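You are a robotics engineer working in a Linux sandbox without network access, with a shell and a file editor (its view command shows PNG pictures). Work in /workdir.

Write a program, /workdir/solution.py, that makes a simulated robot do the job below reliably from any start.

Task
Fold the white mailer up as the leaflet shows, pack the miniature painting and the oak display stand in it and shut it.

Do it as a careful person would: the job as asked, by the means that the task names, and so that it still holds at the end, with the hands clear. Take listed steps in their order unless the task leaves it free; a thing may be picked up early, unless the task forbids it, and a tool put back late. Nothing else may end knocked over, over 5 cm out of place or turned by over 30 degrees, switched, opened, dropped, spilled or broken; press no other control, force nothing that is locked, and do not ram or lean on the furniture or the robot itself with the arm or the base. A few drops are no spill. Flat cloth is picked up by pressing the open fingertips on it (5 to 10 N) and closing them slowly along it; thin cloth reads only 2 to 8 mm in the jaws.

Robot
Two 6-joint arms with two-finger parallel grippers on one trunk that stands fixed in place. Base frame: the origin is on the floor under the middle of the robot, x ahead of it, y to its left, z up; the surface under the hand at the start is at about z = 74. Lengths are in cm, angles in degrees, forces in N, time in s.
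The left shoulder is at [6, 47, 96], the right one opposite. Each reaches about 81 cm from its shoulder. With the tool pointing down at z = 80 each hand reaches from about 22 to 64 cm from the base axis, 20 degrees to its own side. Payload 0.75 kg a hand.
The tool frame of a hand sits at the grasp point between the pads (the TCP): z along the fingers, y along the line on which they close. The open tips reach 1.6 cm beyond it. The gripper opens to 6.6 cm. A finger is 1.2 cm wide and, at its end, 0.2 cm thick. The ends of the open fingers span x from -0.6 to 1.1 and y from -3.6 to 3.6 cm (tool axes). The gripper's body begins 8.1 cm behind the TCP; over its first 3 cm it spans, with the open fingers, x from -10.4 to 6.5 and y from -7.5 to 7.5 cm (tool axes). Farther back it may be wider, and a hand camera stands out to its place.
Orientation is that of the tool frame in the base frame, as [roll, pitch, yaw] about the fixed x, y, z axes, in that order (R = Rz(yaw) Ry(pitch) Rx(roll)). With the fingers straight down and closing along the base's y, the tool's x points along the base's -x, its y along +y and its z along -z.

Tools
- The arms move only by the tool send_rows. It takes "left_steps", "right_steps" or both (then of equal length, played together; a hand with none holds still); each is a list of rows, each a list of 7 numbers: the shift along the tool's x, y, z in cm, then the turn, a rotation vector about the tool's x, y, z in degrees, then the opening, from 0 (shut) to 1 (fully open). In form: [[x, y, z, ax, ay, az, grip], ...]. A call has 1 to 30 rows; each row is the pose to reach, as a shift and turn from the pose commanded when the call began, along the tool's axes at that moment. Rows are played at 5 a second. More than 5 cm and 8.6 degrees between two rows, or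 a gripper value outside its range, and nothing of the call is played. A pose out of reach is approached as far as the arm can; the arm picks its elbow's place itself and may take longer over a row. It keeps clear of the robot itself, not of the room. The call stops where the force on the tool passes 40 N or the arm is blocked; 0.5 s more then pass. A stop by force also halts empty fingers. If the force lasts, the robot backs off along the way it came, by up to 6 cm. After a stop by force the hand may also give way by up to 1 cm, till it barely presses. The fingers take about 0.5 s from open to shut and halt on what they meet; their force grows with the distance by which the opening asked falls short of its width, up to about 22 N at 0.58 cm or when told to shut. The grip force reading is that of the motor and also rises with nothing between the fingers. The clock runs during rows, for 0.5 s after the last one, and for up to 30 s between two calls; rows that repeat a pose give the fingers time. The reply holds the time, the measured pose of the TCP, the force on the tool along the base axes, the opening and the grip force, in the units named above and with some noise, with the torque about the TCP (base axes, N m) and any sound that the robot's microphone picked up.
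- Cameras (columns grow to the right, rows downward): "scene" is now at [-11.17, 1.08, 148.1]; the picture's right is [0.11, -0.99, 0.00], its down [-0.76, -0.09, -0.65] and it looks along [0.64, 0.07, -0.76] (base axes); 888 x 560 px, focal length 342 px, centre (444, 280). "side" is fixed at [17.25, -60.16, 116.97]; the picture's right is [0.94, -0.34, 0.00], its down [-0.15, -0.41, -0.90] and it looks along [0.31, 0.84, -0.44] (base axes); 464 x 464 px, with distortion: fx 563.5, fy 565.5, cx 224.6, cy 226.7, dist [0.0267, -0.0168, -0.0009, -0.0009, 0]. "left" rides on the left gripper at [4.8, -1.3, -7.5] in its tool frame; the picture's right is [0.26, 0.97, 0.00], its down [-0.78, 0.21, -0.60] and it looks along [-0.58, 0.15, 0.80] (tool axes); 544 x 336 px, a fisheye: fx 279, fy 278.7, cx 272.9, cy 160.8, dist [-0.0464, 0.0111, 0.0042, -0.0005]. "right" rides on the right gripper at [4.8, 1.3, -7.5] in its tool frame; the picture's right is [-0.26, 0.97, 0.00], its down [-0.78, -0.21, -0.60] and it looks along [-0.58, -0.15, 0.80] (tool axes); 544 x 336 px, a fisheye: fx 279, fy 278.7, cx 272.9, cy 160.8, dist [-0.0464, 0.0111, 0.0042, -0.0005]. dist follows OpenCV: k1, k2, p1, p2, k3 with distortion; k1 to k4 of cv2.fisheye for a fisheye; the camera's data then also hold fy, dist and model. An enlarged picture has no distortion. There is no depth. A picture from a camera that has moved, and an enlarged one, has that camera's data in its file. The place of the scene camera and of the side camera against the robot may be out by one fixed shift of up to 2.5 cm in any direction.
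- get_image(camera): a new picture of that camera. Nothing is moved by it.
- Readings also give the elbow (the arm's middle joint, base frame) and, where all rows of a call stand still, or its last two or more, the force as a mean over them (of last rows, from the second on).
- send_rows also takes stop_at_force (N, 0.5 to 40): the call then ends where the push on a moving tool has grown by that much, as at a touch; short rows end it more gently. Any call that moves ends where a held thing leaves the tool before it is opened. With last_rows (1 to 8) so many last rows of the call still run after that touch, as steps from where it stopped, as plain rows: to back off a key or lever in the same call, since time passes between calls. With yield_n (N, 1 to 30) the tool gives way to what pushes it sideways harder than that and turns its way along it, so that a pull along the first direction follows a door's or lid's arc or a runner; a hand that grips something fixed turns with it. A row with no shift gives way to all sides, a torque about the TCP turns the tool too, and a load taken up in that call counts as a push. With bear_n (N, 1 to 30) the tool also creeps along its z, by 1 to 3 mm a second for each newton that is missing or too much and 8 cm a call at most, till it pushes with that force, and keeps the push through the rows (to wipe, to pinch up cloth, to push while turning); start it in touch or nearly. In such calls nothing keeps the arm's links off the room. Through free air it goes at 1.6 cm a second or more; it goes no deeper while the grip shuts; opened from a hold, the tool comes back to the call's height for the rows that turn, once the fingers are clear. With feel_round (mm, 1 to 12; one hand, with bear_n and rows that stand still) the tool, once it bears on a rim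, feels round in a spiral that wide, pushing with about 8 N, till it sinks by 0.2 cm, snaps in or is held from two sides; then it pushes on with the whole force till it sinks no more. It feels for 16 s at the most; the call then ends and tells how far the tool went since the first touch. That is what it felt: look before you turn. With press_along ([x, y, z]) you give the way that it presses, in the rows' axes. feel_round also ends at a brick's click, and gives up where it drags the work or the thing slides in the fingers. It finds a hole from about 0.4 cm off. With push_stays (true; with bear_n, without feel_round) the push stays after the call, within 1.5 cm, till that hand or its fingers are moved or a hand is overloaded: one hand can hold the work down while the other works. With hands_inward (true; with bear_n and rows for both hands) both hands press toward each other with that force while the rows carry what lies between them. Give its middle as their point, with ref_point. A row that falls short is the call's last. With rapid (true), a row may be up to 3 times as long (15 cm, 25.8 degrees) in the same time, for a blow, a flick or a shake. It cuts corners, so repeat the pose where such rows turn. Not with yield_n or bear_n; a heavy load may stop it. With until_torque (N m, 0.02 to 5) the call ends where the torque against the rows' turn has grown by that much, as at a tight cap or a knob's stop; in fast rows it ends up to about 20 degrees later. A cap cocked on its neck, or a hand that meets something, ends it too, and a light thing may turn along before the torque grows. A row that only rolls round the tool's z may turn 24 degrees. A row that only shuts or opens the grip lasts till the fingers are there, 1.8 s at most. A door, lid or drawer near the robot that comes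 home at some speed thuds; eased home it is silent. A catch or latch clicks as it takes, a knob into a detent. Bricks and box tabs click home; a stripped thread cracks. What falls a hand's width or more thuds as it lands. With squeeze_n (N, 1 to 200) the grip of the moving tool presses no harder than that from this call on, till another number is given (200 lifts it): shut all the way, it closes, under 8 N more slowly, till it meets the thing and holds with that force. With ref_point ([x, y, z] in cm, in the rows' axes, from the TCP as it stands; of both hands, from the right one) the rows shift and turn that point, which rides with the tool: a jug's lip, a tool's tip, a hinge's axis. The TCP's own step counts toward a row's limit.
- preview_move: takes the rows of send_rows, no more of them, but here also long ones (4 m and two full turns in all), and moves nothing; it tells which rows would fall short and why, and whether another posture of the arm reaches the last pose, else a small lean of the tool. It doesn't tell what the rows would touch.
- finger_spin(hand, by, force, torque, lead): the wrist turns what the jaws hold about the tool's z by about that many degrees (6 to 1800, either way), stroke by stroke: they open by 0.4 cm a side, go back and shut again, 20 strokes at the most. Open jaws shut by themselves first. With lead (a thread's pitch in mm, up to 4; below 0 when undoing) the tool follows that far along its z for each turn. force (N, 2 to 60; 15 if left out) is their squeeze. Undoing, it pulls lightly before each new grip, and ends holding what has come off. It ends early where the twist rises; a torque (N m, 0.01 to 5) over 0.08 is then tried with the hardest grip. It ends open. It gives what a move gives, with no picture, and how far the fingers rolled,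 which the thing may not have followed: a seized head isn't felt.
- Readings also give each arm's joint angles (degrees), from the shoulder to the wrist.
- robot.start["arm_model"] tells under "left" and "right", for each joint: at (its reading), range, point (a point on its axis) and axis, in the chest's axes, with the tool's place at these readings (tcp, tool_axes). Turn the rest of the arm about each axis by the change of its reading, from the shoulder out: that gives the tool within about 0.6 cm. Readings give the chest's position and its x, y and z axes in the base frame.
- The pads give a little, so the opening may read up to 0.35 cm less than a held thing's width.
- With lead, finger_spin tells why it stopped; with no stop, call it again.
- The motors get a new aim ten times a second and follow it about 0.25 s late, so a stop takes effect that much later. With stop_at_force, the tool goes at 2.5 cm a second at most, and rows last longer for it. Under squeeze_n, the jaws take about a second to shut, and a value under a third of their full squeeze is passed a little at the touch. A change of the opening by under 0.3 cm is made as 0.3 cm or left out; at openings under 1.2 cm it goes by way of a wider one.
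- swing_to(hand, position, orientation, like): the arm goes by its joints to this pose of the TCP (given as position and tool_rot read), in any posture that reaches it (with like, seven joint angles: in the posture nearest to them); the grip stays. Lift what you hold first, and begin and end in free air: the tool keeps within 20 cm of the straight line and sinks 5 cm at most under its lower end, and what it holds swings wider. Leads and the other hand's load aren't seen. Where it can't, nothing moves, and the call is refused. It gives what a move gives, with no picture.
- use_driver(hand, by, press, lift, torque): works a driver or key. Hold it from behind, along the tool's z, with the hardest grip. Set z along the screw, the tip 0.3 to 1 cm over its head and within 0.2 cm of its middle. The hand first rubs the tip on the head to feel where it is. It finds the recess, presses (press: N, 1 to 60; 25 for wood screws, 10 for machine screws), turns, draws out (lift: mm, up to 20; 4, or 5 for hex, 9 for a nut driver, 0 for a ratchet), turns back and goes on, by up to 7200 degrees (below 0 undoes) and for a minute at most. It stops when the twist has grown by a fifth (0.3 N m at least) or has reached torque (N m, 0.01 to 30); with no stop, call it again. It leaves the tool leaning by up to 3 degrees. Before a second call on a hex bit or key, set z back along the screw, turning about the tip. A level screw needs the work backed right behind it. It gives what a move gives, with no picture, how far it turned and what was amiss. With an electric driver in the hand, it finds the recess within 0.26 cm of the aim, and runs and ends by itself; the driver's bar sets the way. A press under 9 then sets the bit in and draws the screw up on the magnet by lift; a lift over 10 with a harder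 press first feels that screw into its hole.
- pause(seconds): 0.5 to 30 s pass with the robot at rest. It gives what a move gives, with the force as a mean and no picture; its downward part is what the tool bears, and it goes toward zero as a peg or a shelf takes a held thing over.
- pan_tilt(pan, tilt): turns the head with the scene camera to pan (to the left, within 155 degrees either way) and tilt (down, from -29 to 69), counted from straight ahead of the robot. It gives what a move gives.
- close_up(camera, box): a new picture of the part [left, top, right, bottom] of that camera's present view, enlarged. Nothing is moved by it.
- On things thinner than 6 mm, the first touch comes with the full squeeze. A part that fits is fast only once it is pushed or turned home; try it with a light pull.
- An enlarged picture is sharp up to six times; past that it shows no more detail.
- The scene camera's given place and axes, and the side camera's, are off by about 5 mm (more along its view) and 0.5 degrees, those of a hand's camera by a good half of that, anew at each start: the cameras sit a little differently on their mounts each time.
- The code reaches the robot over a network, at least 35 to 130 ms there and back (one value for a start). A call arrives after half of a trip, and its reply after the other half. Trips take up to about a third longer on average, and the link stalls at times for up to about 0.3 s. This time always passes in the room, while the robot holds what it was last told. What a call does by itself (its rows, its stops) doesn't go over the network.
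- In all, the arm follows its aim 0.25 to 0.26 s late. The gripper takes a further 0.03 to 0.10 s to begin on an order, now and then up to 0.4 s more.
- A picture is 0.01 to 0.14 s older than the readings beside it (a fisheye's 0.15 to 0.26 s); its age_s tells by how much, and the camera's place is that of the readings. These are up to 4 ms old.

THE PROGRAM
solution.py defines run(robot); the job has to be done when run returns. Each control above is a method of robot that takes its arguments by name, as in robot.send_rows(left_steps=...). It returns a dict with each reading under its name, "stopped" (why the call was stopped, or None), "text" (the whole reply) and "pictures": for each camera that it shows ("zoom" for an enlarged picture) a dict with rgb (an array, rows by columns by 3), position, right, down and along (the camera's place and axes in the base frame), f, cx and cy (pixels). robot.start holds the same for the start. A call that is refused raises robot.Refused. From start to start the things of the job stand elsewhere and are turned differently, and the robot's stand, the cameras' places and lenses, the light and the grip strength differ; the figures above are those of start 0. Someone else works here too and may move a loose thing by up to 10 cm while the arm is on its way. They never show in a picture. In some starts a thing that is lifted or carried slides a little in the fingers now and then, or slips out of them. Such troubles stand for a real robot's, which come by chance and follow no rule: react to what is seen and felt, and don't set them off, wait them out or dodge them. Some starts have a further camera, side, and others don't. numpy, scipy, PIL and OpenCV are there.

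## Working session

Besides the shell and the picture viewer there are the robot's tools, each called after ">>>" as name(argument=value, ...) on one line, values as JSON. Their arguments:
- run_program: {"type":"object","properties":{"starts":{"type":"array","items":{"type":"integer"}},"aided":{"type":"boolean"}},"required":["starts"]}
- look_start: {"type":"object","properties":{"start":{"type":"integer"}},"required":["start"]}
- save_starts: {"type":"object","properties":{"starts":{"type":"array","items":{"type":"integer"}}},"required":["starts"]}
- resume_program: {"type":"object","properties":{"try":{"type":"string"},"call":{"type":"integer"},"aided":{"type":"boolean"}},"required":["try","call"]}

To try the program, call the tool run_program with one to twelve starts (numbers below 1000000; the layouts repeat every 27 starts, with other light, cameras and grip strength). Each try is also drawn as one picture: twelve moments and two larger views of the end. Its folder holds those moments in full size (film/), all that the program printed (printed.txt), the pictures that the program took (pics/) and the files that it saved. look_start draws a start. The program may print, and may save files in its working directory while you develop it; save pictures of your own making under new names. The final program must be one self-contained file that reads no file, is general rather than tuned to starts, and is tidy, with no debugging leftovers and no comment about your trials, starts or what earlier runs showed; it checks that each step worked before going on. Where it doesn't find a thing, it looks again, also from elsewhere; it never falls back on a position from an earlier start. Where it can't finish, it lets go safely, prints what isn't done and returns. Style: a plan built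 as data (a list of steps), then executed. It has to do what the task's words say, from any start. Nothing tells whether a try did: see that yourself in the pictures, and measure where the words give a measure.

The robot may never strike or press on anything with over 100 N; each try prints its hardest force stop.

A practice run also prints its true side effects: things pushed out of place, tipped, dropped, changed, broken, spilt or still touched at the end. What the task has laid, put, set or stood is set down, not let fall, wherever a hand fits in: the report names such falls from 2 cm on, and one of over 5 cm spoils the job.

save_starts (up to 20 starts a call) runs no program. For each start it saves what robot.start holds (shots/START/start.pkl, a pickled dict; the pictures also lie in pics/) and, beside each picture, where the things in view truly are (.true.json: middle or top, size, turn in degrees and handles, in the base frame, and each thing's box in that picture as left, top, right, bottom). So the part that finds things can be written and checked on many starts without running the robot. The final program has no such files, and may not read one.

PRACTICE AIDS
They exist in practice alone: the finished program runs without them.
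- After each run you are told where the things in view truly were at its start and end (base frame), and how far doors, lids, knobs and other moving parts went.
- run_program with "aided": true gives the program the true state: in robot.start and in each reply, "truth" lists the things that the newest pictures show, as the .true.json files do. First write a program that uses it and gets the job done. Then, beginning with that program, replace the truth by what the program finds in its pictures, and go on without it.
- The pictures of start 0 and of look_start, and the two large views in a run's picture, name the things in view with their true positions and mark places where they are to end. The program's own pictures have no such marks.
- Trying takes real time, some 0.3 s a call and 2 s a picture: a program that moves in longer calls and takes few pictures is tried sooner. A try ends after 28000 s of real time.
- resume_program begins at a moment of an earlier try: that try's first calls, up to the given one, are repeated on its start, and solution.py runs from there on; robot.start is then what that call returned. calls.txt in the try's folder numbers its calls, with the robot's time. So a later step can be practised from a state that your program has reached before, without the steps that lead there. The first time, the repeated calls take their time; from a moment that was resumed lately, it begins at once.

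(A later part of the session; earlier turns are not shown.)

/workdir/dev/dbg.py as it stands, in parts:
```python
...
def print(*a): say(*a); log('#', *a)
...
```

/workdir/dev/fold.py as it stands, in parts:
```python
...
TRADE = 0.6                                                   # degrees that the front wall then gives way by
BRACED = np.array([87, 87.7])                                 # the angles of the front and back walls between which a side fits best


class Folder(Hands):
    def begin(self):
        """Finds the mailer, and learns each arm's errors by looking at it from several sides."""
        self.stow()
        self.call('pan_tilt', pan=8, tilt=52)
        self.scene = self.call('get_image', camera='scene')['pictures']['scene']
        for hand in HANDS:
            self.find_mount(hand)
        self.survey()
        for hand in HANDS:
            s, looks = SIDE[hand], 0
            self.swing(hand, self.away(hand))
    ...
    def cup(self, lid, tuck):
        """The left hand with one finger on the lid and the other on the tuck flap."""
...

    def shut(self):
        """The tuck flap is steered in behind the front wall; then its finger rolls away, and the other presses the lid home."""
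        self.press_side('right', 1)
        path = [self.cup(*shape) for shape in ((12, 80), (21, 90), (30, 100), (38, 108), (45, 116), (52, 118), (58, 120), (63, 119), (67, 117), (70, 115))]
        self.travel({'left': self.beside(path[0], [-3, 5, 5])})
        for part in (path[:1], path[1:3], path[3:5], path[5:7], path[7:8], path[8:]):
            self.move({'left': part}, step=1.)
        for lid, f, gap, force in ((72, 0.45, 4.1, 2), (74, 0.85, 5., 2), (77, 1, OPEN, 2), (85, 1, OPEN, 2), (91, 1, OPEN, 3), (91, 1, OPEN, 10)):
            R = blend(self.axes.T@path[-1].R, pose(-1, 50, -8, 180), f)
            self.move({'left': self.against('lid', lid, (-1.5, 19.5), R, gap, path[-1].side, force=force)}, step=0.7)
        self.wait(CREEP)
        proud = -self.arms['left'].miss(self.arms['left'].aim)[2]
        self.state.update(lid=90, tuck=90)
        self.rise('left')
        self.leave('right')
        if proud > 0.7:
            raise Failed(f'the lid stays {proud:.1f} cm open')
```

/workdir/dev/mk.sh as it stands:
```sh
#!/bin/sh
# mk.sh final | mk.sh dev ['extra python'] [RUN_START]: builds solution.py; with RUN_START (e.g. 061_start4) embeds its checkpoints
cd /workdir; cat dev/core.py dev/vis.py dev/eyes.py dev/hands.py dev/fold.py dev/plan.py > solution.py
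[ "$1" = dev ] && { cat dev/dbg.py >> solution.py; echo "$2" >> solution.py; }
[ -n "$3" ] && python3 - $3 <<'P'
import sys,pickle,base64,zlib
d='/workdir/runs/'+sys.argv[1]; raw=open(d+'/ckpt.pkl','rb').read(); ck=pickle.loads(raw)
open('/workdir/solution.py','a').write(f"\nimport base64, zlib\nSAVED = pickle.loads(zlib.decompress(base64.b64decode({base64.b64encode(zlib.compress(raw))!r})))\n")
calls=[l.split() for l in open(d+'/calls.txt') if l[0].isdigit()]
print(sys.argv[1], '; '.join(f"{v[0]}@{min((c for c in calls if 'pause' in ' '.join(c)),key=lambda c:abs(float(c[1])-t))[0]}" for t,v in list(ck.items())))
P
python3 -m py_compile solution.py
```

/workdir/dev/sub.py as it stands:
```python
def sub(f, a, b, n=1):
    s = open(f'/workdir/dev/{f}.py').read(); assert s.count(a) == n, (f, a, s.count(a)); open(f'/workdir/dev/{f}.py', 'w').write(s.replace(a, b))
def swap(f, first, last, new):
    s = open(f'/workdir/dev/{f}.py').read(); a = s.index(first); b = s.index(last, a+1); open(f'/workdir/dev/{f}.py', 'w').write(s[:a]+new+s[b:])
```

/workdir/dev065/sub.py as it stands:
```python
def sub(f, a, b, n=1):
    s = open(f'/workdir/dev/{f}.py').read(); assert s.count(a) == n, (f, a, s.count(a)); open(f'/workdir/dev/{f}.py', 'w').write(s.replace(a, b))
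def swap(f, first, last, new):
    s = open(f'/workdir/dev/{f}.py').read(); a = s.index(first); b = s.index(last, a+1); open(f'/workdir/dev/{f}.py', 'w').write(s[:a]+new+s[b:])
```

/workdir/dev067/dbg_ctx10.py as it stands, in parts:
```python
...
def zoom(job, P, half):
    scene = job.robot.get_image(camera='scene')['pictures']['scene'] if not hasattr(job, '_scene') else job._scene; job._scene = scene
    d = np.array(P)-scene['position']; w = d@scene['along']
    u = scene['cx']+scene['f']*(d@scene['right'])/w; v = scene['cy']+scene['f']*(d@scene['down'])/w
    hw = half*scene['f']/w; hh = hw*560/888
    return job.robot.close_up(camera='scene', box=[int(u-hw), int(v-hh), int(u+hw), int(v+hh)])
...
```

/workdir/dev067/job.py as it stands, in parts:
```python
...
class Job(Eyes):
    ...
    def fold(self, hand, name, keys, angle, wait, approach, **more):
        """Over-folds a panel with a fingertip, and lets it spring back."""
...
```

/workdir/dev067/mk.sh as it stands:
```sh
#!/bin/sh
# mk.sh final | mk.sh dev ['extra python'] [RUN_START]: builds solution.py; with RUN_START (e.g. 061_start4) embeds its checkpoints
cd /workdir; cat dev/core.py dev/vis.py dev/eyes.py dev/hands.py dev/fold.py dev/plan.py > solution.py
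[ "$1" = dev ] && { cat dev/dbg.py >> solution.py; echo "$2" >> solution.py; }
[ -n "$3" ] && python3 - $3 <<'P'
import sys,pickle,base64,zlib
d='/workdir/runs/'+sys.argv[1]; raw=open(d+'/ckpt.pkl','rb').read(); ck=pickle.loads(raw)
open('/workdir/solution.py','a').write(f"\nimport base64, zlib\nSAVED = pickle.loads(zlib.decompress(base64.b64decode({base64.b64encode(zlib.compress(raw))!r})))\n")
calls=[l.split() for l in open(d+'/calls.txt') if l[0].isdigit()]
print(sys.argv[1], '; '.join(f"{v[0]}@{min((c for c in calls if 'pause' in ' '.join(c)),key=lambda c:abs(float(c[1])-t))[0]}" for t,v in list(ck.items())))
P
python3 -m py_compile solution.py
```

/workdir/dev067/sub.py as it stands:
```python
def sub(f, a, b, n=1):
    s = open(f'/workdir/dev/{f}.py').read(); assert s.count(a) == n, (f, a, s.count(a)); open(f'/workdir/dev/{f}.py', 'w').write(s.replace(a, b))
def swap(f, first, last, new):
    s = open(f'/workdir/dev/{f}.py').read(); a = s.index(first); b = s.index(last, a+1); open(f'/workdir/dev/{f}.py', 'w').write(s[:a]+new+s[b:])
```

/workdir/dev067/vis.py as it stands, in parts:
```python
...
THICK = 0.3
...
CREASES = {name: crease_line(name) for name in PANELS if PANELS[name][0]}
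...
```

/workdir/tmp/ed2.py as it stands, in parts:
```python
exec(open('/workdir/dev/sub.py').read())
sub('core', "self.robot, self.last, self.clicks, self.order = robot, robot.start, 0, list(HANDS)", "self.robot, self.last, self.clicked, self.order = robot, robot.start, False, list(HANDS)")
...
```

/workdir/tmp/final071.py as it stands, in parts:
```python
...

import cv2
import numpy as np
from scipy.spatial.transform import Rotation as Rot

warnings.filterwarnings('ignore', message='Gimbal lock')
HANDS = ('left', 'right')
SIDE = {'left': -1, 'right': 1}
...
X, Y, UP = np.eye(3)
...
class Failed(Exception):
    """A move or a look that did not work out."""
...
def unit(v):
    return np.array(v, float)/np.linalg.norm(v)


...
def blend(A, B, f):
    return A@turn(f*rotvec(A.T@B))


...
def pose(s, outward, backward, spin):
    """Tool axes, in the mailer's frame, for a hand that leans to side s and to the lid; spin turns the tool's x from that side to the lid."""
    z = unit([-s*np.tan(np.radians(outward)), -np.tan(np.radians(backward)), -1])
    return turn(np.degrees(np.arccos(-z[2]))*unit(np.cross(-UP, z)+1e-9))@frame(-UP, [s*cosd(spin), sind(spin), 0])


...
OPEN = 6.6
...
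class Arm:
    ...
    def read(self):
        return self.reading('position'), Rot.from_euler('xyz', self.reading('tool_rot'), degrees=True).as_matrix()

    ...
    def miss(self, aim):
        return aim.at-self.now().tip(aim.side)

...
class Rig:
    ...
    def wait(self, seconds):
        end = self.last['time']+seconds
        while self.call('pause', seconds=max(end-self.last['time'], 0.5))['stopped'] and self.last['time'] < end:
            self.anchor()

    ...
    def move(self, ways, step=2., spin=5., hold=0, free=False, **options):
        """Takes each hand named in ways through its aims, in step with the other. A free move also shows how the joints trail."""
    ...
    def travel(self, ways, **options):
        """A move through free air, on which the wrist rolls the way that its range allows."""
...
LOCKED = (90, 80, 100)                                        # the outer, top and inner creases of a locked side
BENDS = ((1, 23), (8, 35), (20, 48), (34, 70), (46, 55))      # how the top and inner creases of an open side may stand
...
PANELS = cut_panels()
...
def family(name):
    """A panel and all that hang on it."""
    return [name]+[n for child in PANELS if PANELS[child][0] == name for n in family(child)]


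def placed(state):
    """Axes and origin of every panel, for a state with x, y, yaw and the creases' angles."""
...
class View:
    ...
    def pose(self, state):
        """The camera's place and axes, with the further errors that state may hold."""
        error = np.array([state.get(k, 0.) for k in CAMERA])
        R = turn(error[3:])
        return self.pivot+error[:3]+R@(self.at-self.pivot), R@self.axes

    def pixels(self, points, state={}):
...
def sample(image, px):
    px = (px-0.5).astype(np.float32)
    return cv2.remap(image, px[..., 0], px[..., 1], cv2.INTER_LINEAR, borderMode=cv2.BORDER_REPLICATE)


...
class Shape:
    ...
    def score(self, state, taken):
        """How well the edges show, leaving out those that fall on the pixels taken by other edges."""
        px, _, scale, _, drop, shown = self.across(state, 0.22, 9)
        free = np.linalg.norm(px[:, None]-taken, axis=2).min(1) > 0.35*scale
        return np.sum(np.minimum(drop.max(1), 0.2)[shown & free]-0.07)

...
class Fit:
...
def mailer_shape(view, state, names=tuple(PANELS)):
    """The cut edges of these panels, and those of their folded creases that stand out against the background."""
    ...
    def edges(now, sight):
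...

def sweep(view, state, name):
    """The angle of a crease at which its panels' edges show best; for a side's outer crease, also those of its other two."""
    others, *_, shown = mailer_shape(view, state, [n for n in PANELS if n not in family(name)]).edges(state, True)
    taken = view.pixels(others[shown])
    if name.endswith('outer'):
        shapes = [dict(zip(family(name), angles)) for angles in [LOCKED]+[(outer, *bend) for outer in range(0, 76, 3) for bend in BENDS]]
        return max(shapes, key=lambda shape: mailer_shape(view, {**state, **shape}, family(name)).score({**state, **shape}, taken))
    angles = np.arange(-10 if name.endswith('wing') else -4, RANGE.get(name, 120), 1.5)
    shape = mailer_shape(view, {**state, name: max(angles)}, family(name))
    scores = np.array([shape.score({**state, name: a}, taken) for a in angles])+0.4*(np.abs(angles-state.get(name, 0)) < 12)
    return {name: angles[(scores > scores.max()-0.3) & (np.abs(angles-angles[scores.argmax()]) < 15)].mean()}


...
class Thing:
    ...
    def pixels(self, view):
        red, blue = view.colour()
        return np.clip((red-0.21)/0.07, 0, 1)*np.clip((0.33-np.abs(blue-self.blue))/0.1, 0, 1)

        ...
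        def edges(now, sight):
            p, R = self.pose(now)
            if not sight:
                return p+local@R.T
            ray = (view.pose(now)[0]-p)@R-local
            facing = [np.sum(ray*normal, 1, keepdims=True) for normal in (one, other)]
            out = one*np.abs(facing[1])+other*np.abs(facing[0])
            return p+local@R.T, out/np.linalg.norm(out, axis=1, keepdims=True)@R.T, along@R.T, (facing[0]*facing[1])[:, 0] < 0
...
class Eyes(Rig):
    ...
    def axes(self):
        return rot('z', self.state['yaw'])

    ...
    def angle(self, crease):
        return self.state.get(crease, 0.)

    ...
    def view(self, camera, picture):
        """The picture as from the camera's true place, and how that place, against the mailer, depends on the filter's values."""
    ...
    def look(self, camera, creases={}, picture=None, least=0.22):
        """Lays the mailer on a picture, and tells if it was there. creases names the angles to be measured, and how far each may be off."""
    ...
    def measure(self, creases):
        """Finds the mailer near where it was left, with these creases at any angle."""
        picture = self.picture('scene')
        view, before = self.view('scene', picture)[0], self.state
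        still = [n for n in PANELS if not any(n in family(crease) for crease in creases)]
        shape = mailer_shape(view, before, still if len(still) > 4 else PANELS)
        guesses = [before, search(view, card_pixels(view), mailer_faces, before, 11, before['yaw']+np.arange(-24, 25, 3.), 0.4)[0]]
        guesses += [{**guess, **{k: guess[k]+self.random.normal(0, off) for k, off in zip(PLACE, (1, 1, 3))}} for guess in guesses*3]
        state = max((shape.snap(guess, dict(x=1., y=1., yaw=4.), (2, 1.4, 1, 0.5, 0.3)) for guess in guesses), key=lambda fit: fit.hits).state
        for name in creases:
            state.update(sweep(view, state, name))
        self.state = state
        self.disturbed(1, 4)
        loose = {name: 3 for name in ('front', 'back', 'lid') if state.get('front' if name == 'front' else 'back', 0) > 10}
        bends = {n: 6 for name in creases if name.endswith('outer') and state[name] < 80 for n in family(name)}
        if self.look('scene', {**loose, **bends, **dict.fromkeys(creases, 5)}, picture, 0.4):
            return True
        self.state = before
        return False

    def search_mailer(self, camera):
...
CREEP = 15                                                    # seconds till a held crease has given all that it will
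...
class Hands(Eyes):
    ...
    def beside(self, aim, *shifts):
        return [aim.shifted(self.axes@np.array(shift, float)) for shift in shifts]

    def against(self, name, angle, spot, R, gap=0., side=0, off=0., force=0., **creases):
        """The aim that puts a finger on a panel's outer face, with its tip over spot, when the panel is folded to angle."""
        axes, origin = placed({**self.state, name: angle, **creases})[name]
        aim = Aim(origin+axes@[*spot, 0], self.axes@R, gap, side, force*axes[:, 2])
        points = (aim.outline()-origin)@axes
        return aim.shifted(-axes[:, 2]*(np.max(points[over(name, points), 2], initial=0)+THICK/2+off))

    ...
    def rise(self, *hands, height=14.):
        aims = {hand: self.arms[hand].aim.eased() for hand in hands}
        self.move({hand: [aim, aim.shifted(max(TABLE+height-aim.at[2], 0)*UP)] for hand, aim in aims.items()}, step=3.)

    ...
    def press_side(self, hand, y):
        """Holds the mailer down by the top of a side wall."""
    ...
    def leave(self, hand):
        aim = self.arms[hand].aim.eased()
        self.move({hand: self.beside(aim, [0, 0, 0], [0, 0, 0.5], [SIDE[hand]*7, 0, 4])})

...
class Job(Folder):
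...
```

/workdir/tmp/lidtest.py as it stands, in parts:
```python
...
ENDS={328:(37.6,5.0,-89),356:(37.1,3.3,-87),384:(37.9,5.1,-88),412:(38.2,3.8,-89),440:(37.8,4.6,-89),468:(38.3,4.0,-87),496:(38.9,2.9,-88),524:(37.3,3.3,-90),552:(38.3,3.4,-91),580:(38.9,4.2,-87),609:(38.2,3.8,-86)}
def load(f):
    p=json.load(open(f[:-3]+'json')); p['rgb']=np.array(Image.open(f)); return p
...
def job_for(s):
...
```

```bash
cd /workdir && mkdir -p dev071 && cp dev/{core,vis,eyes,hands,fold,plan,dbg}.py dev071/ && python3 - <<'E'
exec(open('dev/sub.py').read())
swap('vis','def sweep(view, state, name):','    angles = np.arange(-10 if','''def gapes(view, state):
    """Tells if the dark inside shows where the front of a shut lid would lie."""
    R, p = placed({**state, 'lid': 90})['lid']
    spots = np.stack(np.meshgrid(np.linspace(-7.2, 7.2, 49), np.linspace(20.3, 21.8, 9)), -1)
    darkest, lightest = np.percentile(sample(view.whiteness, view.pixels(spots@R.T[:2]+p)), [3, 90])
    return darkest < 0.55*lightest


def sweep(view, state, name):
    """The angle of a crease at which its panels' edges show best; for a side, or a lid that has sprung open, also those of the next creases."""
    others, *_, shown = mailer_shape(view, state, [n for n in PANELS if n not in family(name)]).edges(state, True)
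    taken = view.pixels(others[shown])

    def best(shapes):
        return max(shapes, key=lambda shape: mailer_shape(view, {**state, **shape}, family(name)).score({**state, **shape}, taken))
    if name.endswith('outer'):
        return best(dict(zip(family(name), angles)) for angles in [LOCKED]+[(outer, *bend) for outer in range(0, 76, 3) for bend in BENDS])
    if name == 'lid' and state.get(name, 0) > 30 and gapes(view, state):
        return best(dict(lid=lid, tuck=tuck) for lid, tuck in product(range(36, 60, 2), range(30, 75, 4)))
''')
s=open('dev/fold.py').read(); a=s.index('    def shut(self):')
s=s[:a]+'''    def steer_tuck(self):
        """Swings the lid down with the tuck flap bent in behind the front wall; further in, each time that it has missed."""
        start, more, self.misses = self.angle('lid')+2, MORE+8*self.misses, self.misses+1
        path = [self.cup(max(lid, start), tuck+f*more) for lid, tuck, f in (
            (12, 80, 0), (21, 90, 0), (30, 100, 0), (38, 108, 0.3), (45, 116, 0.6), (52, 118, 1), (58, 120, 1), (63, 119, 1), (67, 117, 0.5), (70, 115, 0))]
        inward = unit(path[0].R[:, 2]@self.axes*[0, 1, 1])
        self.travel({'left': self.beside(path[0], -7*inward-3*X)})
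        for part in (path[:1], path[1:3], path[3:5], path[5:7], path[7:8], path[8:]):
            self.move({'left': part}, step=1.)

    def shut(self):
        """Once the tuck flap is in, its finger rolls away, and the other presses the lid home."""
        cupped = self.cup(70, 115)

        def press(lid, rolled=1, gap=OPEN, **more):
            R = blend(self.axes.T@cupped.R, pose(-1, 50, -8, 180), rolled)
            return self.against('lid', lid, (-1.5, 19.5), R, gap, cupped.side, **more)
        self.press_side('right', 1)
        if self.angle('lid') < 62:
            self.steer_tuck()
            self.move({'left': [press(72, 0.45, 4.1, force=2), press(74, 0.85, 5., force=2), press(77, force=2)]}, step=0.7)
        else:
            self.travel({'left': press(self.angle('lid'), off=5)})
        for lid, force in ((85, 2), (91, 3), (91, 10)):
            self.move({'left': press(lid, force=force)}, step=0.7)
        self.wait(CREEP)
        proud = -self.arms['left'].miss(self.arms['left'].aim)[2]
        self.state.update(lid=90, tuck=90)
        self.rise('left')
        self.leave('right')
        if proud > 0.7:
            raise Failed(f'the lid stays {proud:.1f} cm open')
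'''
s=s.replace('''class Folder(Hands):
''','''class Folder(Hands):
    misses = 0                                                # how often the tuck flap has been steered before

''').replace("BRACED = np.array","MORE = 8\nBRACED = np.array")
open('dev/fold.py','w').write(s)
E
python3 tmp/lidtest.py
cat > tmp/gapetest.py <<'E'
import sys; sys.path.insert(0,'/workdir/tmp')
from lidtest import *
import pickle, os
def ratio(view,state):
    R,p=M.placed({**state,'lid':90})['lid']
    spots=np.stack(np.meshgrid(np.linspace(-7.2,7.2,49),np.linspace(20.3,21.8,9)),-1)
    a,b=np.percentile(M.sample(view.whiteness,view.pixels(spots@R.T[:2]+p)),[3,90]); return a/b
old=M.gapes
def g(view,state):
    print(f'ratio {ratio(view,state):.2f}',end=' '); return old(view,state)
M.gapes=g
for s in ENDS:
    job=job_for(s); print(s,end=' '); job.measure(['lid']); print(round(job.state['lid']),round(job.state['tuck']))
for d in sorted(glob.glob('/workdir/runs/06[3-8]_start*')):
    if not os.path.exists(d+'/log.txt') or 'shut:9' not in open(d+'/log.txt').read(): continue
    shots=pickle.load(open(d+'/shots.pkl','rb')); n=sorted(shots)[-2]; sh=shots[n]
    fs=sorted(glob.glob(d+'/pics/*zoom.png'),key=lambda f:int(os.path.basename(f).split('_')[0]))
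    own,scene,arms=pickle.loads(sh['job']); job=M.Job(R); job.state,job.mounts,job.doubt=own['state'],own['mounts'],own['doubt']
    job.picture=lambda *a: load(fs[-2]); print(os.path.basename(d),end=' '); ok=job.measure(['lid']); print(ok,round(job.state['lid']),'true',sh['true'].get('lid'))
E
python3 tmp/gapetest.py
```

```text
328 True {'x': np.float64(37.7), 'y': np.float64(4.6), 'yaw': np.float64(-89.3), 'front': np.float64(89.1), 'back': np.float64(92.0), 'lid': np.float64(91.6), 'tuck': 90} 0.8
356 True {'x': np.float64(36.6), 'y': np.float64(3.5), 'yaw': np.float64(-85.1), 'front': np.float64(89.1), 'back': np.float64(92.9), 'lid': np.float64(91.3), 'tuck': 90} 0.8
384 True {'x': np.float64(38.0), 'y': np.float64(5.1), 'yaw': np.float64(-87.9), 'front': np.float64(89.0), 'back': np.float64(92.8), 'lid': np.float64(92.6), 'tuck': 90} 0.8
412 True {'x': np.float64(38.2), 'y': np.float64(3.8), 'yaw': np.float64(-89.1), 'front': np.float64(89.1), 'back': np.float64(92.8), 'lid': np.float64(92.3), 'tuck': 90} 0.8
440 True {'x': np.float64(38.0), 'y': np.float64(4.6), 'yaw': np.float64(-89.3), 'front': np.float64(88.0), 'back': np.float64(93.7), 'lid': np.float64(91.7), 'tuck': 90} 0.7
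468 True {'x': np.float64(38.4), 'y': np.float64(4.0), 'yaw': np.float64(-87.3), 'front': np.float64(89.0), 'back': np.float64(92.8), 'lid': np.float64(92.4), 'tuck': 90} 0.7
496 True {'x': np.float64(39.9), 'y': np.float64(3.0), 'yaw': np.float64(-89.3), 'front': np.float64(90.9), 'back': np.float64(92.2), 'lid': np.float64(90.6), 'tuck': 90} 0.8
524 True {'x': np.float64(37.3), 'y': np.float64(3.3), 'yaw': np.float64(-90.0), 'front': np.float64(89.0), 'back': np.float64(90.9), 'lid': np.float64(88.7), 'tuck': 90} 0.8
552 True {'x': np.float64(38.3), 'y': np.float64(3.4), 'yaw': np.float64(-90.8), 'front': np.float64(89.1), 'back': np.float64(91.3), 'lid': np.float64(89.3), 'tuck': 90} 0.7
580 True {'x': np.float64(38.9), 'y': np.float64(4.2), 'yaw': np.float64(-87.3), 'front': np.float64(89.1), 'back': np.float64(92.7), 'lid': np.float64(92.4), 'tuck': 90} 0.8
609 True {'x': np.float64(38.2), 'y': np.float64(3.8), 'yaw': np.float64(-86.1), 'front': np.float64(89.4), 'back': np.float64(92.4), 'lid': np.float64(92.3), 'tuck': 90} 0.7
328 ratio 0.93 92 90
356 ratio 0.91 91 90
384 ratio 0.91 93 90
412 ratio 0.92 92 90
440 ratio 0.93 92 90
468 ratio 0.91 92 90
496 ratio 0.95 91 90
524 ratio 0.92 89 90
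552 ratio 0.91 89 90
580 ratio 0.91 92 90
609 ratio 0.92 92 90
063_start3 ratio 0.71 True 92 true 81.7
065_start1 ratio 0.91 True 91 true 91.3
065_start10 ratio 0.92 True 89 true 91.3
065_start13 ratio 0.91 True 93 true 91.2
065_start15 ratio 0.92 True 94 true 91.2
065_start16 ratio 0.92 True 94 true 91.2
065_start2 ratio 0.92 True 96 true 91.2
065_start9 ratio 0.92 True 93 true 91.3
067_start119 ratio 0.91 True 93 true 91.3
067_start120 ratio 0.91 True 94 true 91.3
067_start153 ratio 0.91 True 92 true 91.3
067_start182 ratio 0.91 True 95 true 91.3
067_start30 ratio 0.92 True 95 true 91.3
067_start58 ratio 0.92 True 93 true 91.3
067_start59 ratio 0.92 True 95 true 91.3
067_start87 ratio 0.91 True 93 true 91.2
067_start88 ratio 0.92 True 94 true 91.2
068_start152 ratio 0.92 True 90 true 91.3
068_start181 ratio 0.90 True 92 true 91.4
068_start200 ratio 0.92 True 93 true 91.2
068_start213 ratio 0.92 True 95 true 91.4
068_start27 ratio 0.92 True 92 true 91.4
068_start274 ratio 0.92 True 93 true 91.2
068_start305 ratio 0.92 True 87 true 89.7
068_start58 ratio 0.92 True 93 true 91.3
068_start59 ratio 0.91 True 90 true 91.4
068_start8 ratio 0.91 True 94 true 91.2
068_start88 ratio 0.92 True 94 true 91.3
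```

```bash
cd /workdir && python3 - <<'E'
s=open('tmp/gapetest.py').read()
a=s.index("    spots="); b=s.index("old=M.gapes")
s=s[:a]+'''    x,y=np.meshgrid(np.linspace(-7.4,7.4,75),np.linspace(12.6,21.9,48))
    L=M.sample(view.whiteness,view.pixels(np.stack([x,y],-1)@R.T[:2]+p))
    TILES.append(L/np.percentile(L,90))
    ring=(np.abs(x)>6)|(y>20.3)
    a,b=np.percentile(L[ring],[2,90]); return a/b
TILES=[]
'''+s[b:]+'''
import cv2
T=[np.pad(cv2.resize(np.clip(t[::-1]*220,0,255).astype(np.uint8),None,fx=2.4,fy=2.4),2) for t in TILES]
T+=[T[0]*0]*(-len(T)%7)
cv2.imwrite('/workdir/tmp/lids.png',np.vstack([np.hstack(T[i:i+7]) for i in range(0,len(T),7)]))
'''
open('tmp/gapetest.py','w').write(s)
E
python3 tmp/gapetest.py | awk '{printf "%s %s; ", $1, $3} END {print ""}'
```

```text
328 0.90; 356 0.88; 384 0.90; 412 0.90; 440 0.90; 468 0.90; 496 0.78; 524 0.90; 552 0.89; 580 0.90; 609 0.90; 063_start3 0.69; 065_start1 0.89; 065_start10 0.90; 065_start13 0.89; 065_start15 0.90; 065_start16 0.90; 065_start2 0.90; 065_start9 0.90; 067_start119 0.88; 067_start120 0.88; 067_start153 0.85; 067_start182 0.89; 067_start30 0.90; 067_start58 0.90; 067_start59 0.90; 067_start87 0.88; 067_start88 0.89; 068_start152 0.90; 068_start181 0.85; 068_start200 0.88; 068_start213 0.90; 068_start27 0.90; 068_start274 0.89; 068_start305 0.89; 068_start58 0.90; 068_start59 0.89; 068_start8 0.89; 068_start88 0.90; 
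```

View /workdir/tmp/lids.png

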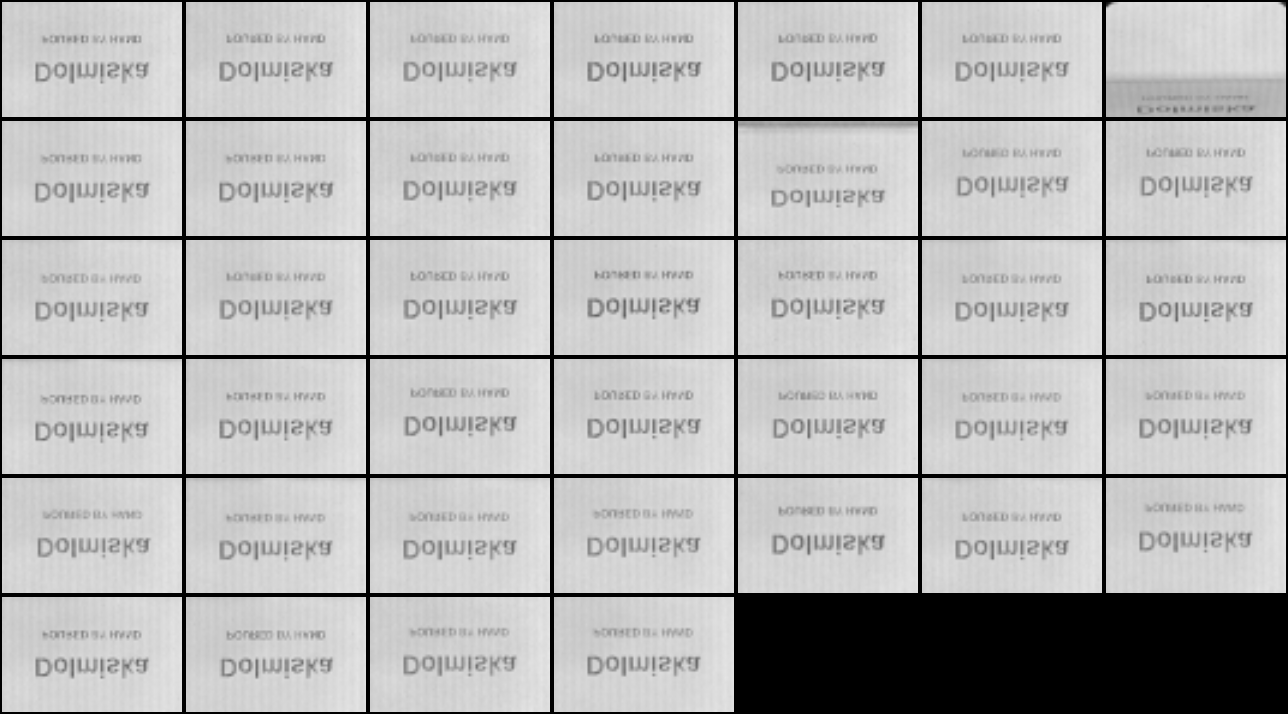

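```bash
cd /workdir && cp dev071/vis.py dev/vis.py && python3 - <<'E'
exec(open('dev/sub.py').read())
sub('vis','def sweep(view, state, name):','''def lowered_lid(view, state):
    """The angle of a lid that has been swung down. A shut one shows as an even face; on any other, the tuck flap's crease runs across it."""
    angles, crease = np.arange(36, 85.), CREASES['tuck'][2:-2]
    lines = np.array([crease@R.T[:2]+p+THICK/2*UP for R, p in (placed({**state, 'lid': a})['lid'] for a in angles)])
    light = np.percentile(sample(view.whiteness, view.pixels(lines)), 75, axis=1)
    steps = np.abs(np.log(light[2:]/light[:-2]))
    return angles[1+np.argmax(steps > 0.08)] if steps.max() > 0.08 else 90.


def sweep(view, state, name):''')
sub('vis','''    others, *_, shown = mailer_shape(view, state, [n''','''    if name == 'lid' and state.get(name, 0) > 30:
        return {name: lowered_lid(view, state)}
    others, *_, shown = mailer_shape(view, state, [n''')
s=open('tmp/gapetest.py').read()
a=s.index("def ratio"); b=s.index("for s in ENDS"); c=s.index("import cv2")
s=s[:a]+'''old=M.lowered_lid
def g(view,state):
    angles, crease = np.arange(36, 85.), M.CREASES['tuck'][2:-2]
    lines = np.array([crease@R.T[:2]+p+0.15*M.UP for R, p in (M.placed({**state, 'lid': a})['lid'] for a in angles)])
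    light = np.percentile(M.sample(view.whiteness, view.pixels(lines)), 75, axis=1)
    steps = np.abs(np.log(light[2:]/light[:-2])); v=old(view,state)
    print(f'step {steps.max():.3f}@{angles[1+steps.argmax()]:.0f} -> {v:.0f}',end=' '); return v
M.lowered_lid=g
'''+s[b:c]
open('tmp/gapetest.py','w').write(s)
E
python3 tmp/gapetest.py | paste - - | column -t -s$'\t'
```

```text
bash: column: command not found
```

```bash
cd /workdir && python3 tmp/gapetest.py | paste - -
```

```text
328 step 0.692@39 -> 38 38 90	356 step 0.702@38 -> 37 37 90
384 step 0.744@39 -> 38 38 90	412 step 0.810@39 -> 38 37 90
440 step 0.793@39 -> 38 38 90	468 step 0.711@39 -> 38 38 90
496 step 0.598@40 -> 39 39 90	524 step 0.685@37 -> 37 37 90
552 step 0.708@38 -> 37 37 90	580 step 0.765@39 -> 38 38 90
609 step 0.736@39 -> 38 38 90	063_start3 step 0.711@39 -> 38 True 38 true 81.7
065_start1 step 0.680@42 -> 41 True 41 true 91.3	065_start10 step 0.648@42 -> 41 True 42 true 91.3
065_start13 step 0.735@37 -> 37 True 37 true 91.2	065_start15 step 0.763@39 -> 38 True 38 true 91.2
065_start16 step 0.727@40 -> 39 True 39 true 91.2	065_start2 step 0.817@40 -> 39 True 39 true 91.2
065_start9 step 0.677@41 -> 40 True 38 true 91.3	067_start119 step 0.744@37 -> 37 True 37 true 91.3
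067_start120 step 0.766@38 -> 37 True 37 true 91.3	067_start153 step 0.529@37 -> 37 True 37 true 91.3
067_start182 step 0.703@38 -> 37 True 37 true 91.3	067_start30 step 0.843@40 -> 39 True 39 true 91.3
067_start58 step 0.786@39 -> 38 True 38 true 91.3	067_start59 step 0.733@40 -> 39 True 39 true 91.3
067_start87 step 0.752@39 -> 38 True 37 true 91.2	067_start88 step 0.809@40 -> 39 True 39 true 91.2
068_start152 step 0.722@39 -> 38 True 38 true 91.3	068_start181 step 0.779@37 -> 37 True 37 true 91.4
068_start200 step 0.726@37 -> 37 True 37 true 91.2	068_start213 step 0.691@39 -> 39 True 39 true 91.4
068_start27 step 0.814@42 -> 41 True 41 true 91.4	068_start274 step 0.788@37 -> 37 True 37 true 91.2
068_start305 step 0.741@43 -> 42 True 44 true 89.7	068_start58 step 0.733@37 -> 37 True 37 true 91.3
068_start59 step 0.743@39 -> 38 True 37 true 91.4	068_start8 step 0.638@39 -> 38 True 38 true 91.2
068_start88 step 0.783@40 -> 39 True 39 true 91.3	
```

```bash
cd /workdir && sed -i 's/np.arange(36, 85.)/np.arange(46, 85.)/' dev/vis.py tmp/gapetest.py && python3 tmp/gapetest.py | paste - -
```

```text
328 step 0.017@58 -> 90 89 90	356 step 0.028@55 -> 90 91 90
384 step 0.025@71 -> 90 92 90	412 step 0.037@68 -> 90 91 90
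440 step 0.030@67 -> 90 91 90	468 step 0.038@55 -> 90 92 90
496 step 0.145@55 -> 55 56 90	524 step 0.040@70 -> 90 88 90
552 step 0.043@67 -> 90 89 90	580 step 0.028@55 -> 90 92 90
609 step 0.015@58 -> 90 92 90	063_start3 step 0.239@83 -> 83 True 85 true 81.7
065_start1 step 0.033@64 -> 90 True 93 true 91.3	065_start10 step 0.034@59 -> 90 True 95 true 91.3
065_start13 step 0.029@59 -> 90 True 93 true 91.2	065_start15 step 0.026@71 -> 90 True 93 true 91.2
065_start16 step 0.026@60 -> 90 True 93 true 91.2	065_start2 step 0.029@61 -> 90 True 92 true 91.2
065_start9 step 0.038@68 -> 90 True 92 true 91.3	067_start119 step 0.030@59 -> 90 True 93 true 91.3
067_start120 step 0.038@66 -> 90 True 94 true 91.3	067_start153 step 0.017@65 -> 90 True 92 true 91.3
067_start182 step 0.023@67 -> 90 True 93 true 91.3	067_start30 step 0.028@72 -> 90 True 94 true 91.3
067_start58 step 0.022@61 -> 90 True 93 true 91.3	067_start59 step 0.035@56 -> 90 True 90 true 91.3
067_start87 step 0.042@67 -> 90 True 93 true 91.2	067_start88 step 0.035@68 -> 90 True 91 true 91.2
068_start152 step 0.027@60 -> 90 True 89 true 91.3	068_start181 step 0.028@58 -> 90 True 92 true 91.4
068_start200 step 0.020@69 -> 90 True 93 true 91.2	068_start213 step 0.027@68 -> 90 True 91 true 91.4
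068_start27 step 0.036@70 -> 90 True 93 true 91.4	068_start274 step 0.033@65 -> 90 True 93 true 91.2
068_start305 step 0.026@64 -> 90 True 92 true 89.7	068_start58 step 0.026@54 -> 90 True 93 true 91.3
068_start59 step 0.030@70 -> 90 True 90 true 91.4	068_start8 step 0.020@70 -> 90 True 92 true 91.2
068_start88 step 0.032@68 -> 90 True 92 true 91.3	
```

```bash
cd /workdir && python3 tmp/lidtest.py | grep "^496" | sed 's/np.float64//g'; python3 - <<'E'
import sys; sys.path.insert(0,'/workdir/tmp')
from lidtest import *
import lidtest
lidtest.ENDS[496]=(38.3,2.8,-87)
job=job_for(496); print({k:round(float(job.state[k]),2) for k in M.PLACE}); job.measure(['lid']); print({k:round(float(job.state[k]),2) for k in (*M.PLACE,'lid','back','front')})
job=job_for(496); M.lowered_lid=lambda *a:90.; job.measure(['lid']); print({k:round(float(job.state[k]),2) for k in (*M.PLACE,'lid','back','front')})
E
```

```text
496 True {'x': (39.9), 'y': (3.0), 'yaw': (-89.3), 'front': (90.9), 'back': (92.3), 'lid': (56.3), 'tuck': 90} 0.4
{'x': 38.3, 'y': 2.83, 'yaw': -86.93}
{'x': 39.29, 'y': 2.88, 'yaw': -88.41, 'lid': 54.41, 'back': 92.58, 'front': 90.79}
{'x': 39.29, 'y': 2.88, 'yaw': -88.42, 'lid': 90.05, 'back': 92.6, 'front': 90.78}
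```

```bash
cd /workdir && python3 - <<'E'
exec(open('dev/sub.py').read())
sub('vis','''    if name == 'lid' and state.get(name, 0) > 30:
        return {name: lowered_lid(view, state)}
''','')
sub('eyes','''        if self.look('scene', {**loose, **bends, **dict.fromkeys(creases, 5)}, picture, 0.4):
            return True
        self.state = before
        return False
''','''        if not self.look('scene', {**loose, **bends, **dict.fromkeys(creases, 5)}, picture, 0.4):
            self.state = before
            return False
        if self.angle('lid') > 40:
            self.state['lid'] = lowered_lid(self.view('scene', picture)[0], self.state)
        return True
''')
E
python3 tmp/gapetest.py | paste - - | sed 's/step //g' | cut -c1-120; sh dev/mk.sh dev; python3 dev/mock.py 4 24 25 2>&1 | tail; sed -n 1,83p dev/mock.py | head -90
```

```text
328 0.023@57 -> 90 90 90	356 0.029@52 -> 90 90 90
384 0.022@64 -> 90 90 90	412 0.043@65 -> 90 90 90
440 0.032@83 -> 90 90 90	468 0.028@57 -> 90 90 90
496 0.168@53 -> 53 53 90	524 0.031@70 -> 90 90 90
552 0.035@70 -> 90 90 90	580 0.028@52 -> 90 90 90
609 0.016@53 -> 90 90 90	063_start3 0.249@80 -> 79 True 79 true 81.7
065_start1 0.029@68 -> 90 True 90 true 91.3	065_start10 0.026@83 -> 90 True 90 true 91.3
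065_start13 0.030@58 -> 90 True 90 true 91.2	065_start15 0.027@69 -> 90 True 90 true 91.2
065_start16 0.029@58 -> 90 True 90 true 91.2	065_start2 0.043@83 -> 90 True 90 true 91.2
065_start9 0.043@65 -> 90 True 90 true 91.3	067_start119 0.029@58 -> 90 True 90 true 91.3
067_start120 0.036@65 -> 90 True 90 true 91.3	067_start153 0.015@56 -> 90 True 90 true 91.3
067_start182 0.020@58 -> 90 True 90 true 91.3	067_start30 0.041@83 -> 90 True 90 true 91.3
067_start58 0.023@57 -> 90 True 90 true 91.3	067_start59 0.044@83 -> 90 True 90 true 91.3
067_start87 0.048@65 -> 90 True 90 true 91.2	067_start88 0.033@65 -> 90 True 90 true 91.2
068_start152 0.026@64 -> 90 True 90 true 91.3	068_start181 0.029@83 -> 90 True 90 true 91.4
068_start200 0.021@67 -> 90 True 90 true 91.2	068_start213 0.029@65 -> 90 True 90 true 91.4
068_start27 0.031@69 -> 90 True 90 true 91.4	068_start274 0.033@64 -> 90 True 90 true 91.2
068_start305 0.022@57 -> 90 True 90 true 89.7	068_start58 0.021@57 -> 90 True 90 true 91.3
068_start59 0.036@83 -> 90 True 90 true 91.4	068_start8 0.031@67 -> 90 True 90 true 91.2
068_start88 0.031@65 -> 90 True 90 true 91.3	
"""mock.py starts [first step [last]]: runs the final build on an ideal arm; prints reach, joint margins and clearances per step."""
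import sys, pickle, json, numpy as np
from scipy.spatial import cKDTree
G = {'__name__': 'sol'}; exec(''.join(open(f'/workdir/dev/{n}.py').read() for n in ('core', 'vis', 'eyes', 'hands', 'fold', 'plan')), G); globals().update({k: v for k, v in G.items() if not k.startswith('__')})
def boxpts(x, y, b, d=1.0):
    g = np.stack(np.meshgrid(*[np.linspace(u, v, max(2, int(abs(v-u)/d)+1)) for u, v in (x, y, b)]), -1).reshape(-1, 3); g[:, 2] = 1.62-g[:, 2]; return g
BODYPTS = {h: dict(rail=boxpts((-3.2, 3.2), (-7.5, 7.5), (8.8, 11.8), 1.5), d405=boxpts((-10.4, -3), (-2.5, 2.5), (11, 15.5), 1.5),
    cam=boxpts((3, 6.5), (-3, .5) if h == 'left' else (-.5, 3), (9, 11), 1.5), wrist=boxpts((-2.8, 2.8), (-2.8, 2.8), (11.8, 24), 2)) for h in HANDS}
class Mock:
    class Refused(Exception): pass
    def __init__(s, st):
        s.start = st; s.t = 0; s.pose = {h: (np.array(st[h+'_position']), Rot.from_euler('xyz', st[h+'_tool_rot'], degrees=True).as_matrix()) for h in HANDS}; s.gap = dict.fromkeys(HANDS, 6.6)
        s.q = {h: np.delete(np.array(st[h+'_joint angles'], float), 2) for h in HANDS}; s.worst = {}; s.job = None; s.on = True
    def reply(s):
        r = dict(time=s.t, stopped=None, text='click', pictures={'scene': {}})
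        for h in HANDS:
            r.update({h+'_position': s.pose[h][0], h+'_tool_rot': Rot.from_matrix(s.pose[h][1]).as_euler('xyz', degrees=True), h+'_finger_gap': s.gap[h], h+'_joint angles': np.insert(s.q[h], 2, 0), h+'_contact_force': [0, 0, 0], h+'_gripper_force': 5})
        return r
    def note(s, key, v, what=''):
        if v < s.worst.get(key, (1e9,))[0]:
            f = sys._getframe(); 
            while f.f_code.co_filename != '<string>' or f.f_code.co_name in ('call', 'send', 'move', 'travel', 'swing', 'swing_joints'): f = f.f_back
            s.worst[key] = (v, f'{what}@{f.f_code.co_name}:{f.f_lineno-f.f_code.co_firstlineno}')
    def check(s):
        pts = {h: {k: v@s.pose[h][1].T+s.pose[h][0] for k, v in BODYPTS[h].items()} for h in HANDS}
        for h in HANDS:
            j = chain(h, s.q[h])[2]; line = np.concatenate([np.linspace(j[1], j[2], 8), np.linspace(j[2], j[3], 10)])
            pts[h]['arm'] = (line[:, None]+3.5*np.array([[1, 0, 0], [-1, 0, 0], [0, 1, 0], [0, -1, 0], [0, 0, 1], [0, 0, -1]])).reshape(-1, 3)[18:]
            q = s.q[h]; m = np.minimum(q-LOW, HIGH-q); s.note(h[0]+' limit', m.min(), f'j{m.argmin()}'); s.note(h[0]+' q4', abs(q[4]))
            s.note(h[0]+' stretch', 60.6-np.linalg.norm(j[3]-SHOULDER[h]))
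            for k, P in pts[h].items():
                s.note(h[0]+' table', P[:, 2].min()-74, k)
                s.note(h[0]+' plate', np.hypot(np.maximum(P[:, 0]-17, 0), np.maximum(P[:, 2]-83.3, 0)).min(), k)
                s.note(h[0]+' counter', np.hypot(np.maximum(P[:, 1]+38, 0), np.maximum(P[:, 2]-91, 0)).min(), k)
                s.note(h[0]+' leaflet', np.hypot(np.maximum(62-P[:, 0], 0), np.maximum(np.abs(P[:, 1]-11)-21, 0)).min(), k)
        A, B = (np.concatenate(list(pts[h].values())) for h in HANDS); s.note('hands', cKDTree(A).query(B)[0].min())
    def send_rows(s, left_steps=None, right_steps=None, **o):
        st = {h: (r, *s.pose[h]) for h, r in (('left', left_steps), ('right', right_steps)) if r}
        n = len(next(iter(st.values()))[0])
        for i in range(n):
            for h, (r, p, R) in st.items():
                s.pose[h] = (p+R@r[i][:3], R@turn(r[i][3:6])); s.q[h] = ik(h, *s.pose[h], s.q[h]); s.gap[h] = NOTED[h][-1].gap
            if s.on and (i % 2 or i == n-1): s.check()
        s.t += n*0.2+0.5; return s.reply()
    def swing_to(s, hand, position, orientation, like):
        q0, q1 = s.q[hand], ik(hand, np.array(position), Rot.from_euler('xyz', orientation, degrees=True).as_matrix(), np.delete(np.array(like), 2))
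        for f in np.linspace(0.1, 1, 10):
            s.q[hand] = q0+f*(q1-q0); s.pose[hand] = chain(hand, s.q[hand])[:2]
            if s.on: s.check()
        s.t += 2; return s.reply()
    def get_image(s, camera): return s.reply()
    def pan_tilt(s, **k): return s.reply()
    def pause(s, seconds): s.t += seconds; return s.reply()
G['SAG'][:] = 0; G['LAG'][:] = 0; G['STIFF'][:] = 1e9
NOTED = {}; _rows = Arm.rows
def rows(self, aims): NOTED[self.name] = aims; return _rows(self, aims)
Arm.rows = rows
for k in ('look', 'measure', 'find_mount', 'touched', 'picture', 'confirm'): setattr(Job, k, lambda *a, **k: True)
Job.slide = lambda *a: 0
_br = Job.brace
def brace(j, h):
    j.state.update(front=88, back=88); _br(j, h)
Job.brace = brace
def search_mailer(j, camera): j.state = dict(WORLD['white mailer'])
def spot(j, thing, camera, near=None): return dict(WORLD[thing.name])
_let = Job.let_go
def let_go(j, gap):
    a = j.arms[j.load.hand].aim; WORLD[j.load.name] = dict(x=a.at[0], y=a.at[1], yaw=np.degrees(np.arctan2(-a.R[0, 1], a.R[1, 1]))); _let(j, gap)
Job.search_mailer, Job.spot, Job.let_go = search_mailer, spot, let_go
LIM = {'limit': 6, 'q4': 12, 'stretch': 2.5, 'table': 1.2, 'plate': 2.5, 'counter': 2, 'leaflet': 2, 'hands': 2.5}
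first, last = (int(sys.argv[2]) if len(sys.argv) > 2 else 0), (int(sys.argv[3]) if len(sys.argv) > 3 else 99)
for n in (sys.argv[1].split(',') if sys.argv[1] != 'all' else [k for k in range(27) if k != 14]):
    st = pickle.load(open(f'/workdir/shots/{n}/start.pkl', 'rb')); truth = json.load(open(f'/workdir/shots/{n}/pics/000_scene.true.json'))
    if isinstance(truth, dict): truth = next(v for v in truth.values() if isinstance(v, list))
    WORLD = {t['name']: dict(x=t['centre'][0], y=t['centre'][1], yaw=t['yaw']) for t in truth if 'centre' in t and 'yaw' in t}
    if not all(k in WORLD for k in ('white mailer', 'miniature painting', 'oak display stand')): print(n, 'hidden'); continue
    m = Mock(st); j = m.job = Job(m)
    for i, step in enumerate(PLAN[:last+1]):
        m.on = i >= first; m.worst = {}; ok = carry_out(j, step)
        notes = '; '.join(f'{k} {v:.1f} {w}' for k, (v, w) in m.worst.items() if v < LIM[k.split()[-1]])
        if notes or not ok: print(f'start {n} step {i} t={m.t:.0f}:', notes)
        if not ok: break
    print(f'start {n} total {m.t:.0f}') if last == 99 else None
```

```bash
cd /workdir
sh dev/mk.sh dev 'MORE=-16; PLAN[24].do=lambda j:(Job.shut(j), j.wait(30))' 068_start27
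```

```text
068_start27 0@1; 1@45; 2@68; 3@91; 4@122; 5@143; 6@174; 7@214; 8@259; 9@275; 10@300; 11@335; 12@356; 13@380; 14@404; 15@453; 16@454; 17@502; 18@535; 19@568; 20@591; 21@614; 22@637; 23@658; 24@679; 25@706
```

>>> resume_program(try="068_start27", call=679, aided=true)

```text
start 27: the program ran to its end; ended at 1405 s after 29 calls; force stops 0; side effects: none; picture: runs/073_start27/film.png
truly, at the start (base frame, cm): white mailer middle [28.0, 10.6, 74.1], turned -113.0 degrees; miniature painting middle [29.4, 47.2, 74.9], turned 117.0 degrees; white mailer inside top [28.4, 10.4, 74.3], turned -113.0 degrees; oak display stand middle [42.0, -13.7, 74.8], turned 179.0 degrees; white mailer right back ear middle [31.4, -3.3, 74.1], turned to 0.0 degrees (shut 90.0, open 0.0); white mailer right outer wall middle [23.3, -0.7, 74.1], turned to -0.0 degrees (shut 90.0, open 0.0); white mailer right wall top middle [22.0, -3.8, 74.1], turned to 0.0 degrees (shut 90.0, open 0.0); white mailer right inner wall middle [20.7, -6.7, 74.1], turned to 0.0 degrees (shut 90.0, open 0.0); white mailer back wall middle [36.0, 7.3, 74.1], turned to -0.0 degrees (shut 90.0, open 0.0); white mailer right lid wing middle [39.8, -5.6, 74.1], turned to 0.0 degrees (shut 90.0, open 0.0); white mailer right front ear middle [15.8, 3.3, 74.1], turned to -0.0 degrees (shut 90.0, open 0.0); white mailer lid middle [43.8, 4.0, 74.1], turned to -0.0 degrees (shut 90.0, open 0.0); white mailer front wall middle [20.1, 13.9, 74.1], turned to 0.0 degrees (shut 90.0, open 0.0); white mailer left inner wall middle [35.3, 27.9, 74.1], turned to 0.0 degrees (shut 90.0, open 0.0); white mailer left wall top middle [34.1, 25.0, 74.1], turned to 0.0 degrees (shut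 90.0, open 0.0); white mailer left back ear middle [40.3, 17.9, 74.1], turned to 0.0 degrees (shut 90.0, open 0.0)
truly, at the end (base frame, cm): white mailer middle [38.5, 4.7, 74.1], turned -92.0 degrees; miniature painting middle [38.9, 7.6, 75.2], turned -2.0 degrees; white mailer inside top [38.9, 4.7, 74.3], turned -92.0 degrees; oak display stand middle [39.4, 1.6, 75.1], turned 179.0 degrees; white mailer left wall top middle [38.8, 13.7, 80.1], turned to 79.8 degrees (shut 90.0, open 0.0); white mailer left outer wall middle [38.8, 14.1, 77.1], turned to 89.6 degrees (shut 90.0, open 0.0); white mailer left front ear middle [35.6, 13.8, 77.0], turned to 89.5 degrees (shut 90.0, open 0.0); white mailer left inner wall middle [38.8, 13.4, 77.3], turned to 99.4 degrees (shut 90.0, open 0.0); white mailer left lid wing middle [38.8, 12.8, 77.7], turned to 93.0 degrees (shut 90.0, open 0.0); white mailer left back ear middle [41.9, 13.6, 76.9], turned to 89.5 degrees (shut 90.0, open 0.0); white mailer right wall top middle [38.2, -4.3, 80.1], turned to 80.8 degrees (shut 90.0, open 0.0); white mailer right outer wall middle [38.2, -4.6, 77.1], turned to 89.6 degrees (shut 90.0, open 0.0); white mailer right front ear middle [35.0, -4.2, 77.0], turned to 89.5 degrees (shut 90.0, open 0.0); white mailer right inner wall middle [38.2, -3.9, 77.3], turned to 98.5 degrees (shut 90.0, open 0.0); white mailer right back ear middle [41.3, -4.4, 76.9], turned to 89.5 degrees (shut 90.0, open 0.0); white mailer right lid wing middle [38.3, -3.2, 77.7], turned to 97.4 degrees (shut 90.0, open 0.0)
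truly, parts that move: white mailer right back ear turns from 90 (shut) to 0 (open) degrees: 0 at the start, -1.2 to 139.3 on the way, 89.5 at the end; white mailer right outer wall turns from 90 (shut) to 0 (open) degrees: -0 at the start, -0 to 90.4 on the way, 89.6 at the end; white mailer right wall top turns from 90 (shut) to 0 (open) degrees: 0 at the start, -0.1 to 98.1 on the way, 80.8 at the end; white mailer right inner wall turns from 90 (shut) to 0 (open) degrees: 0 at the start, 0 to 108.5 on the way, 98.5 at the end; white mailer back wall turns from 90 (shut) to 0 (open) degrees: -0 at the start, -0 to 138.5 on the way, 91 at the end; white mailer right lid wing turns from 90 (shut) to 0 (open) degrees: 0 at the start, 0 to 162.5 on the way, 97.4 at the end; white mailer right front ear turns from 90 (shut) to 0 (open) degrees: -0 at the start, -6.9 to 144.6 on the way, 89.5 at the end; white mailer lid turns from 90 (shut) to 0 (open) degrees: -0 at the start, -2.4 to 91.4 on the way, 91.4 at the end
All done.
```

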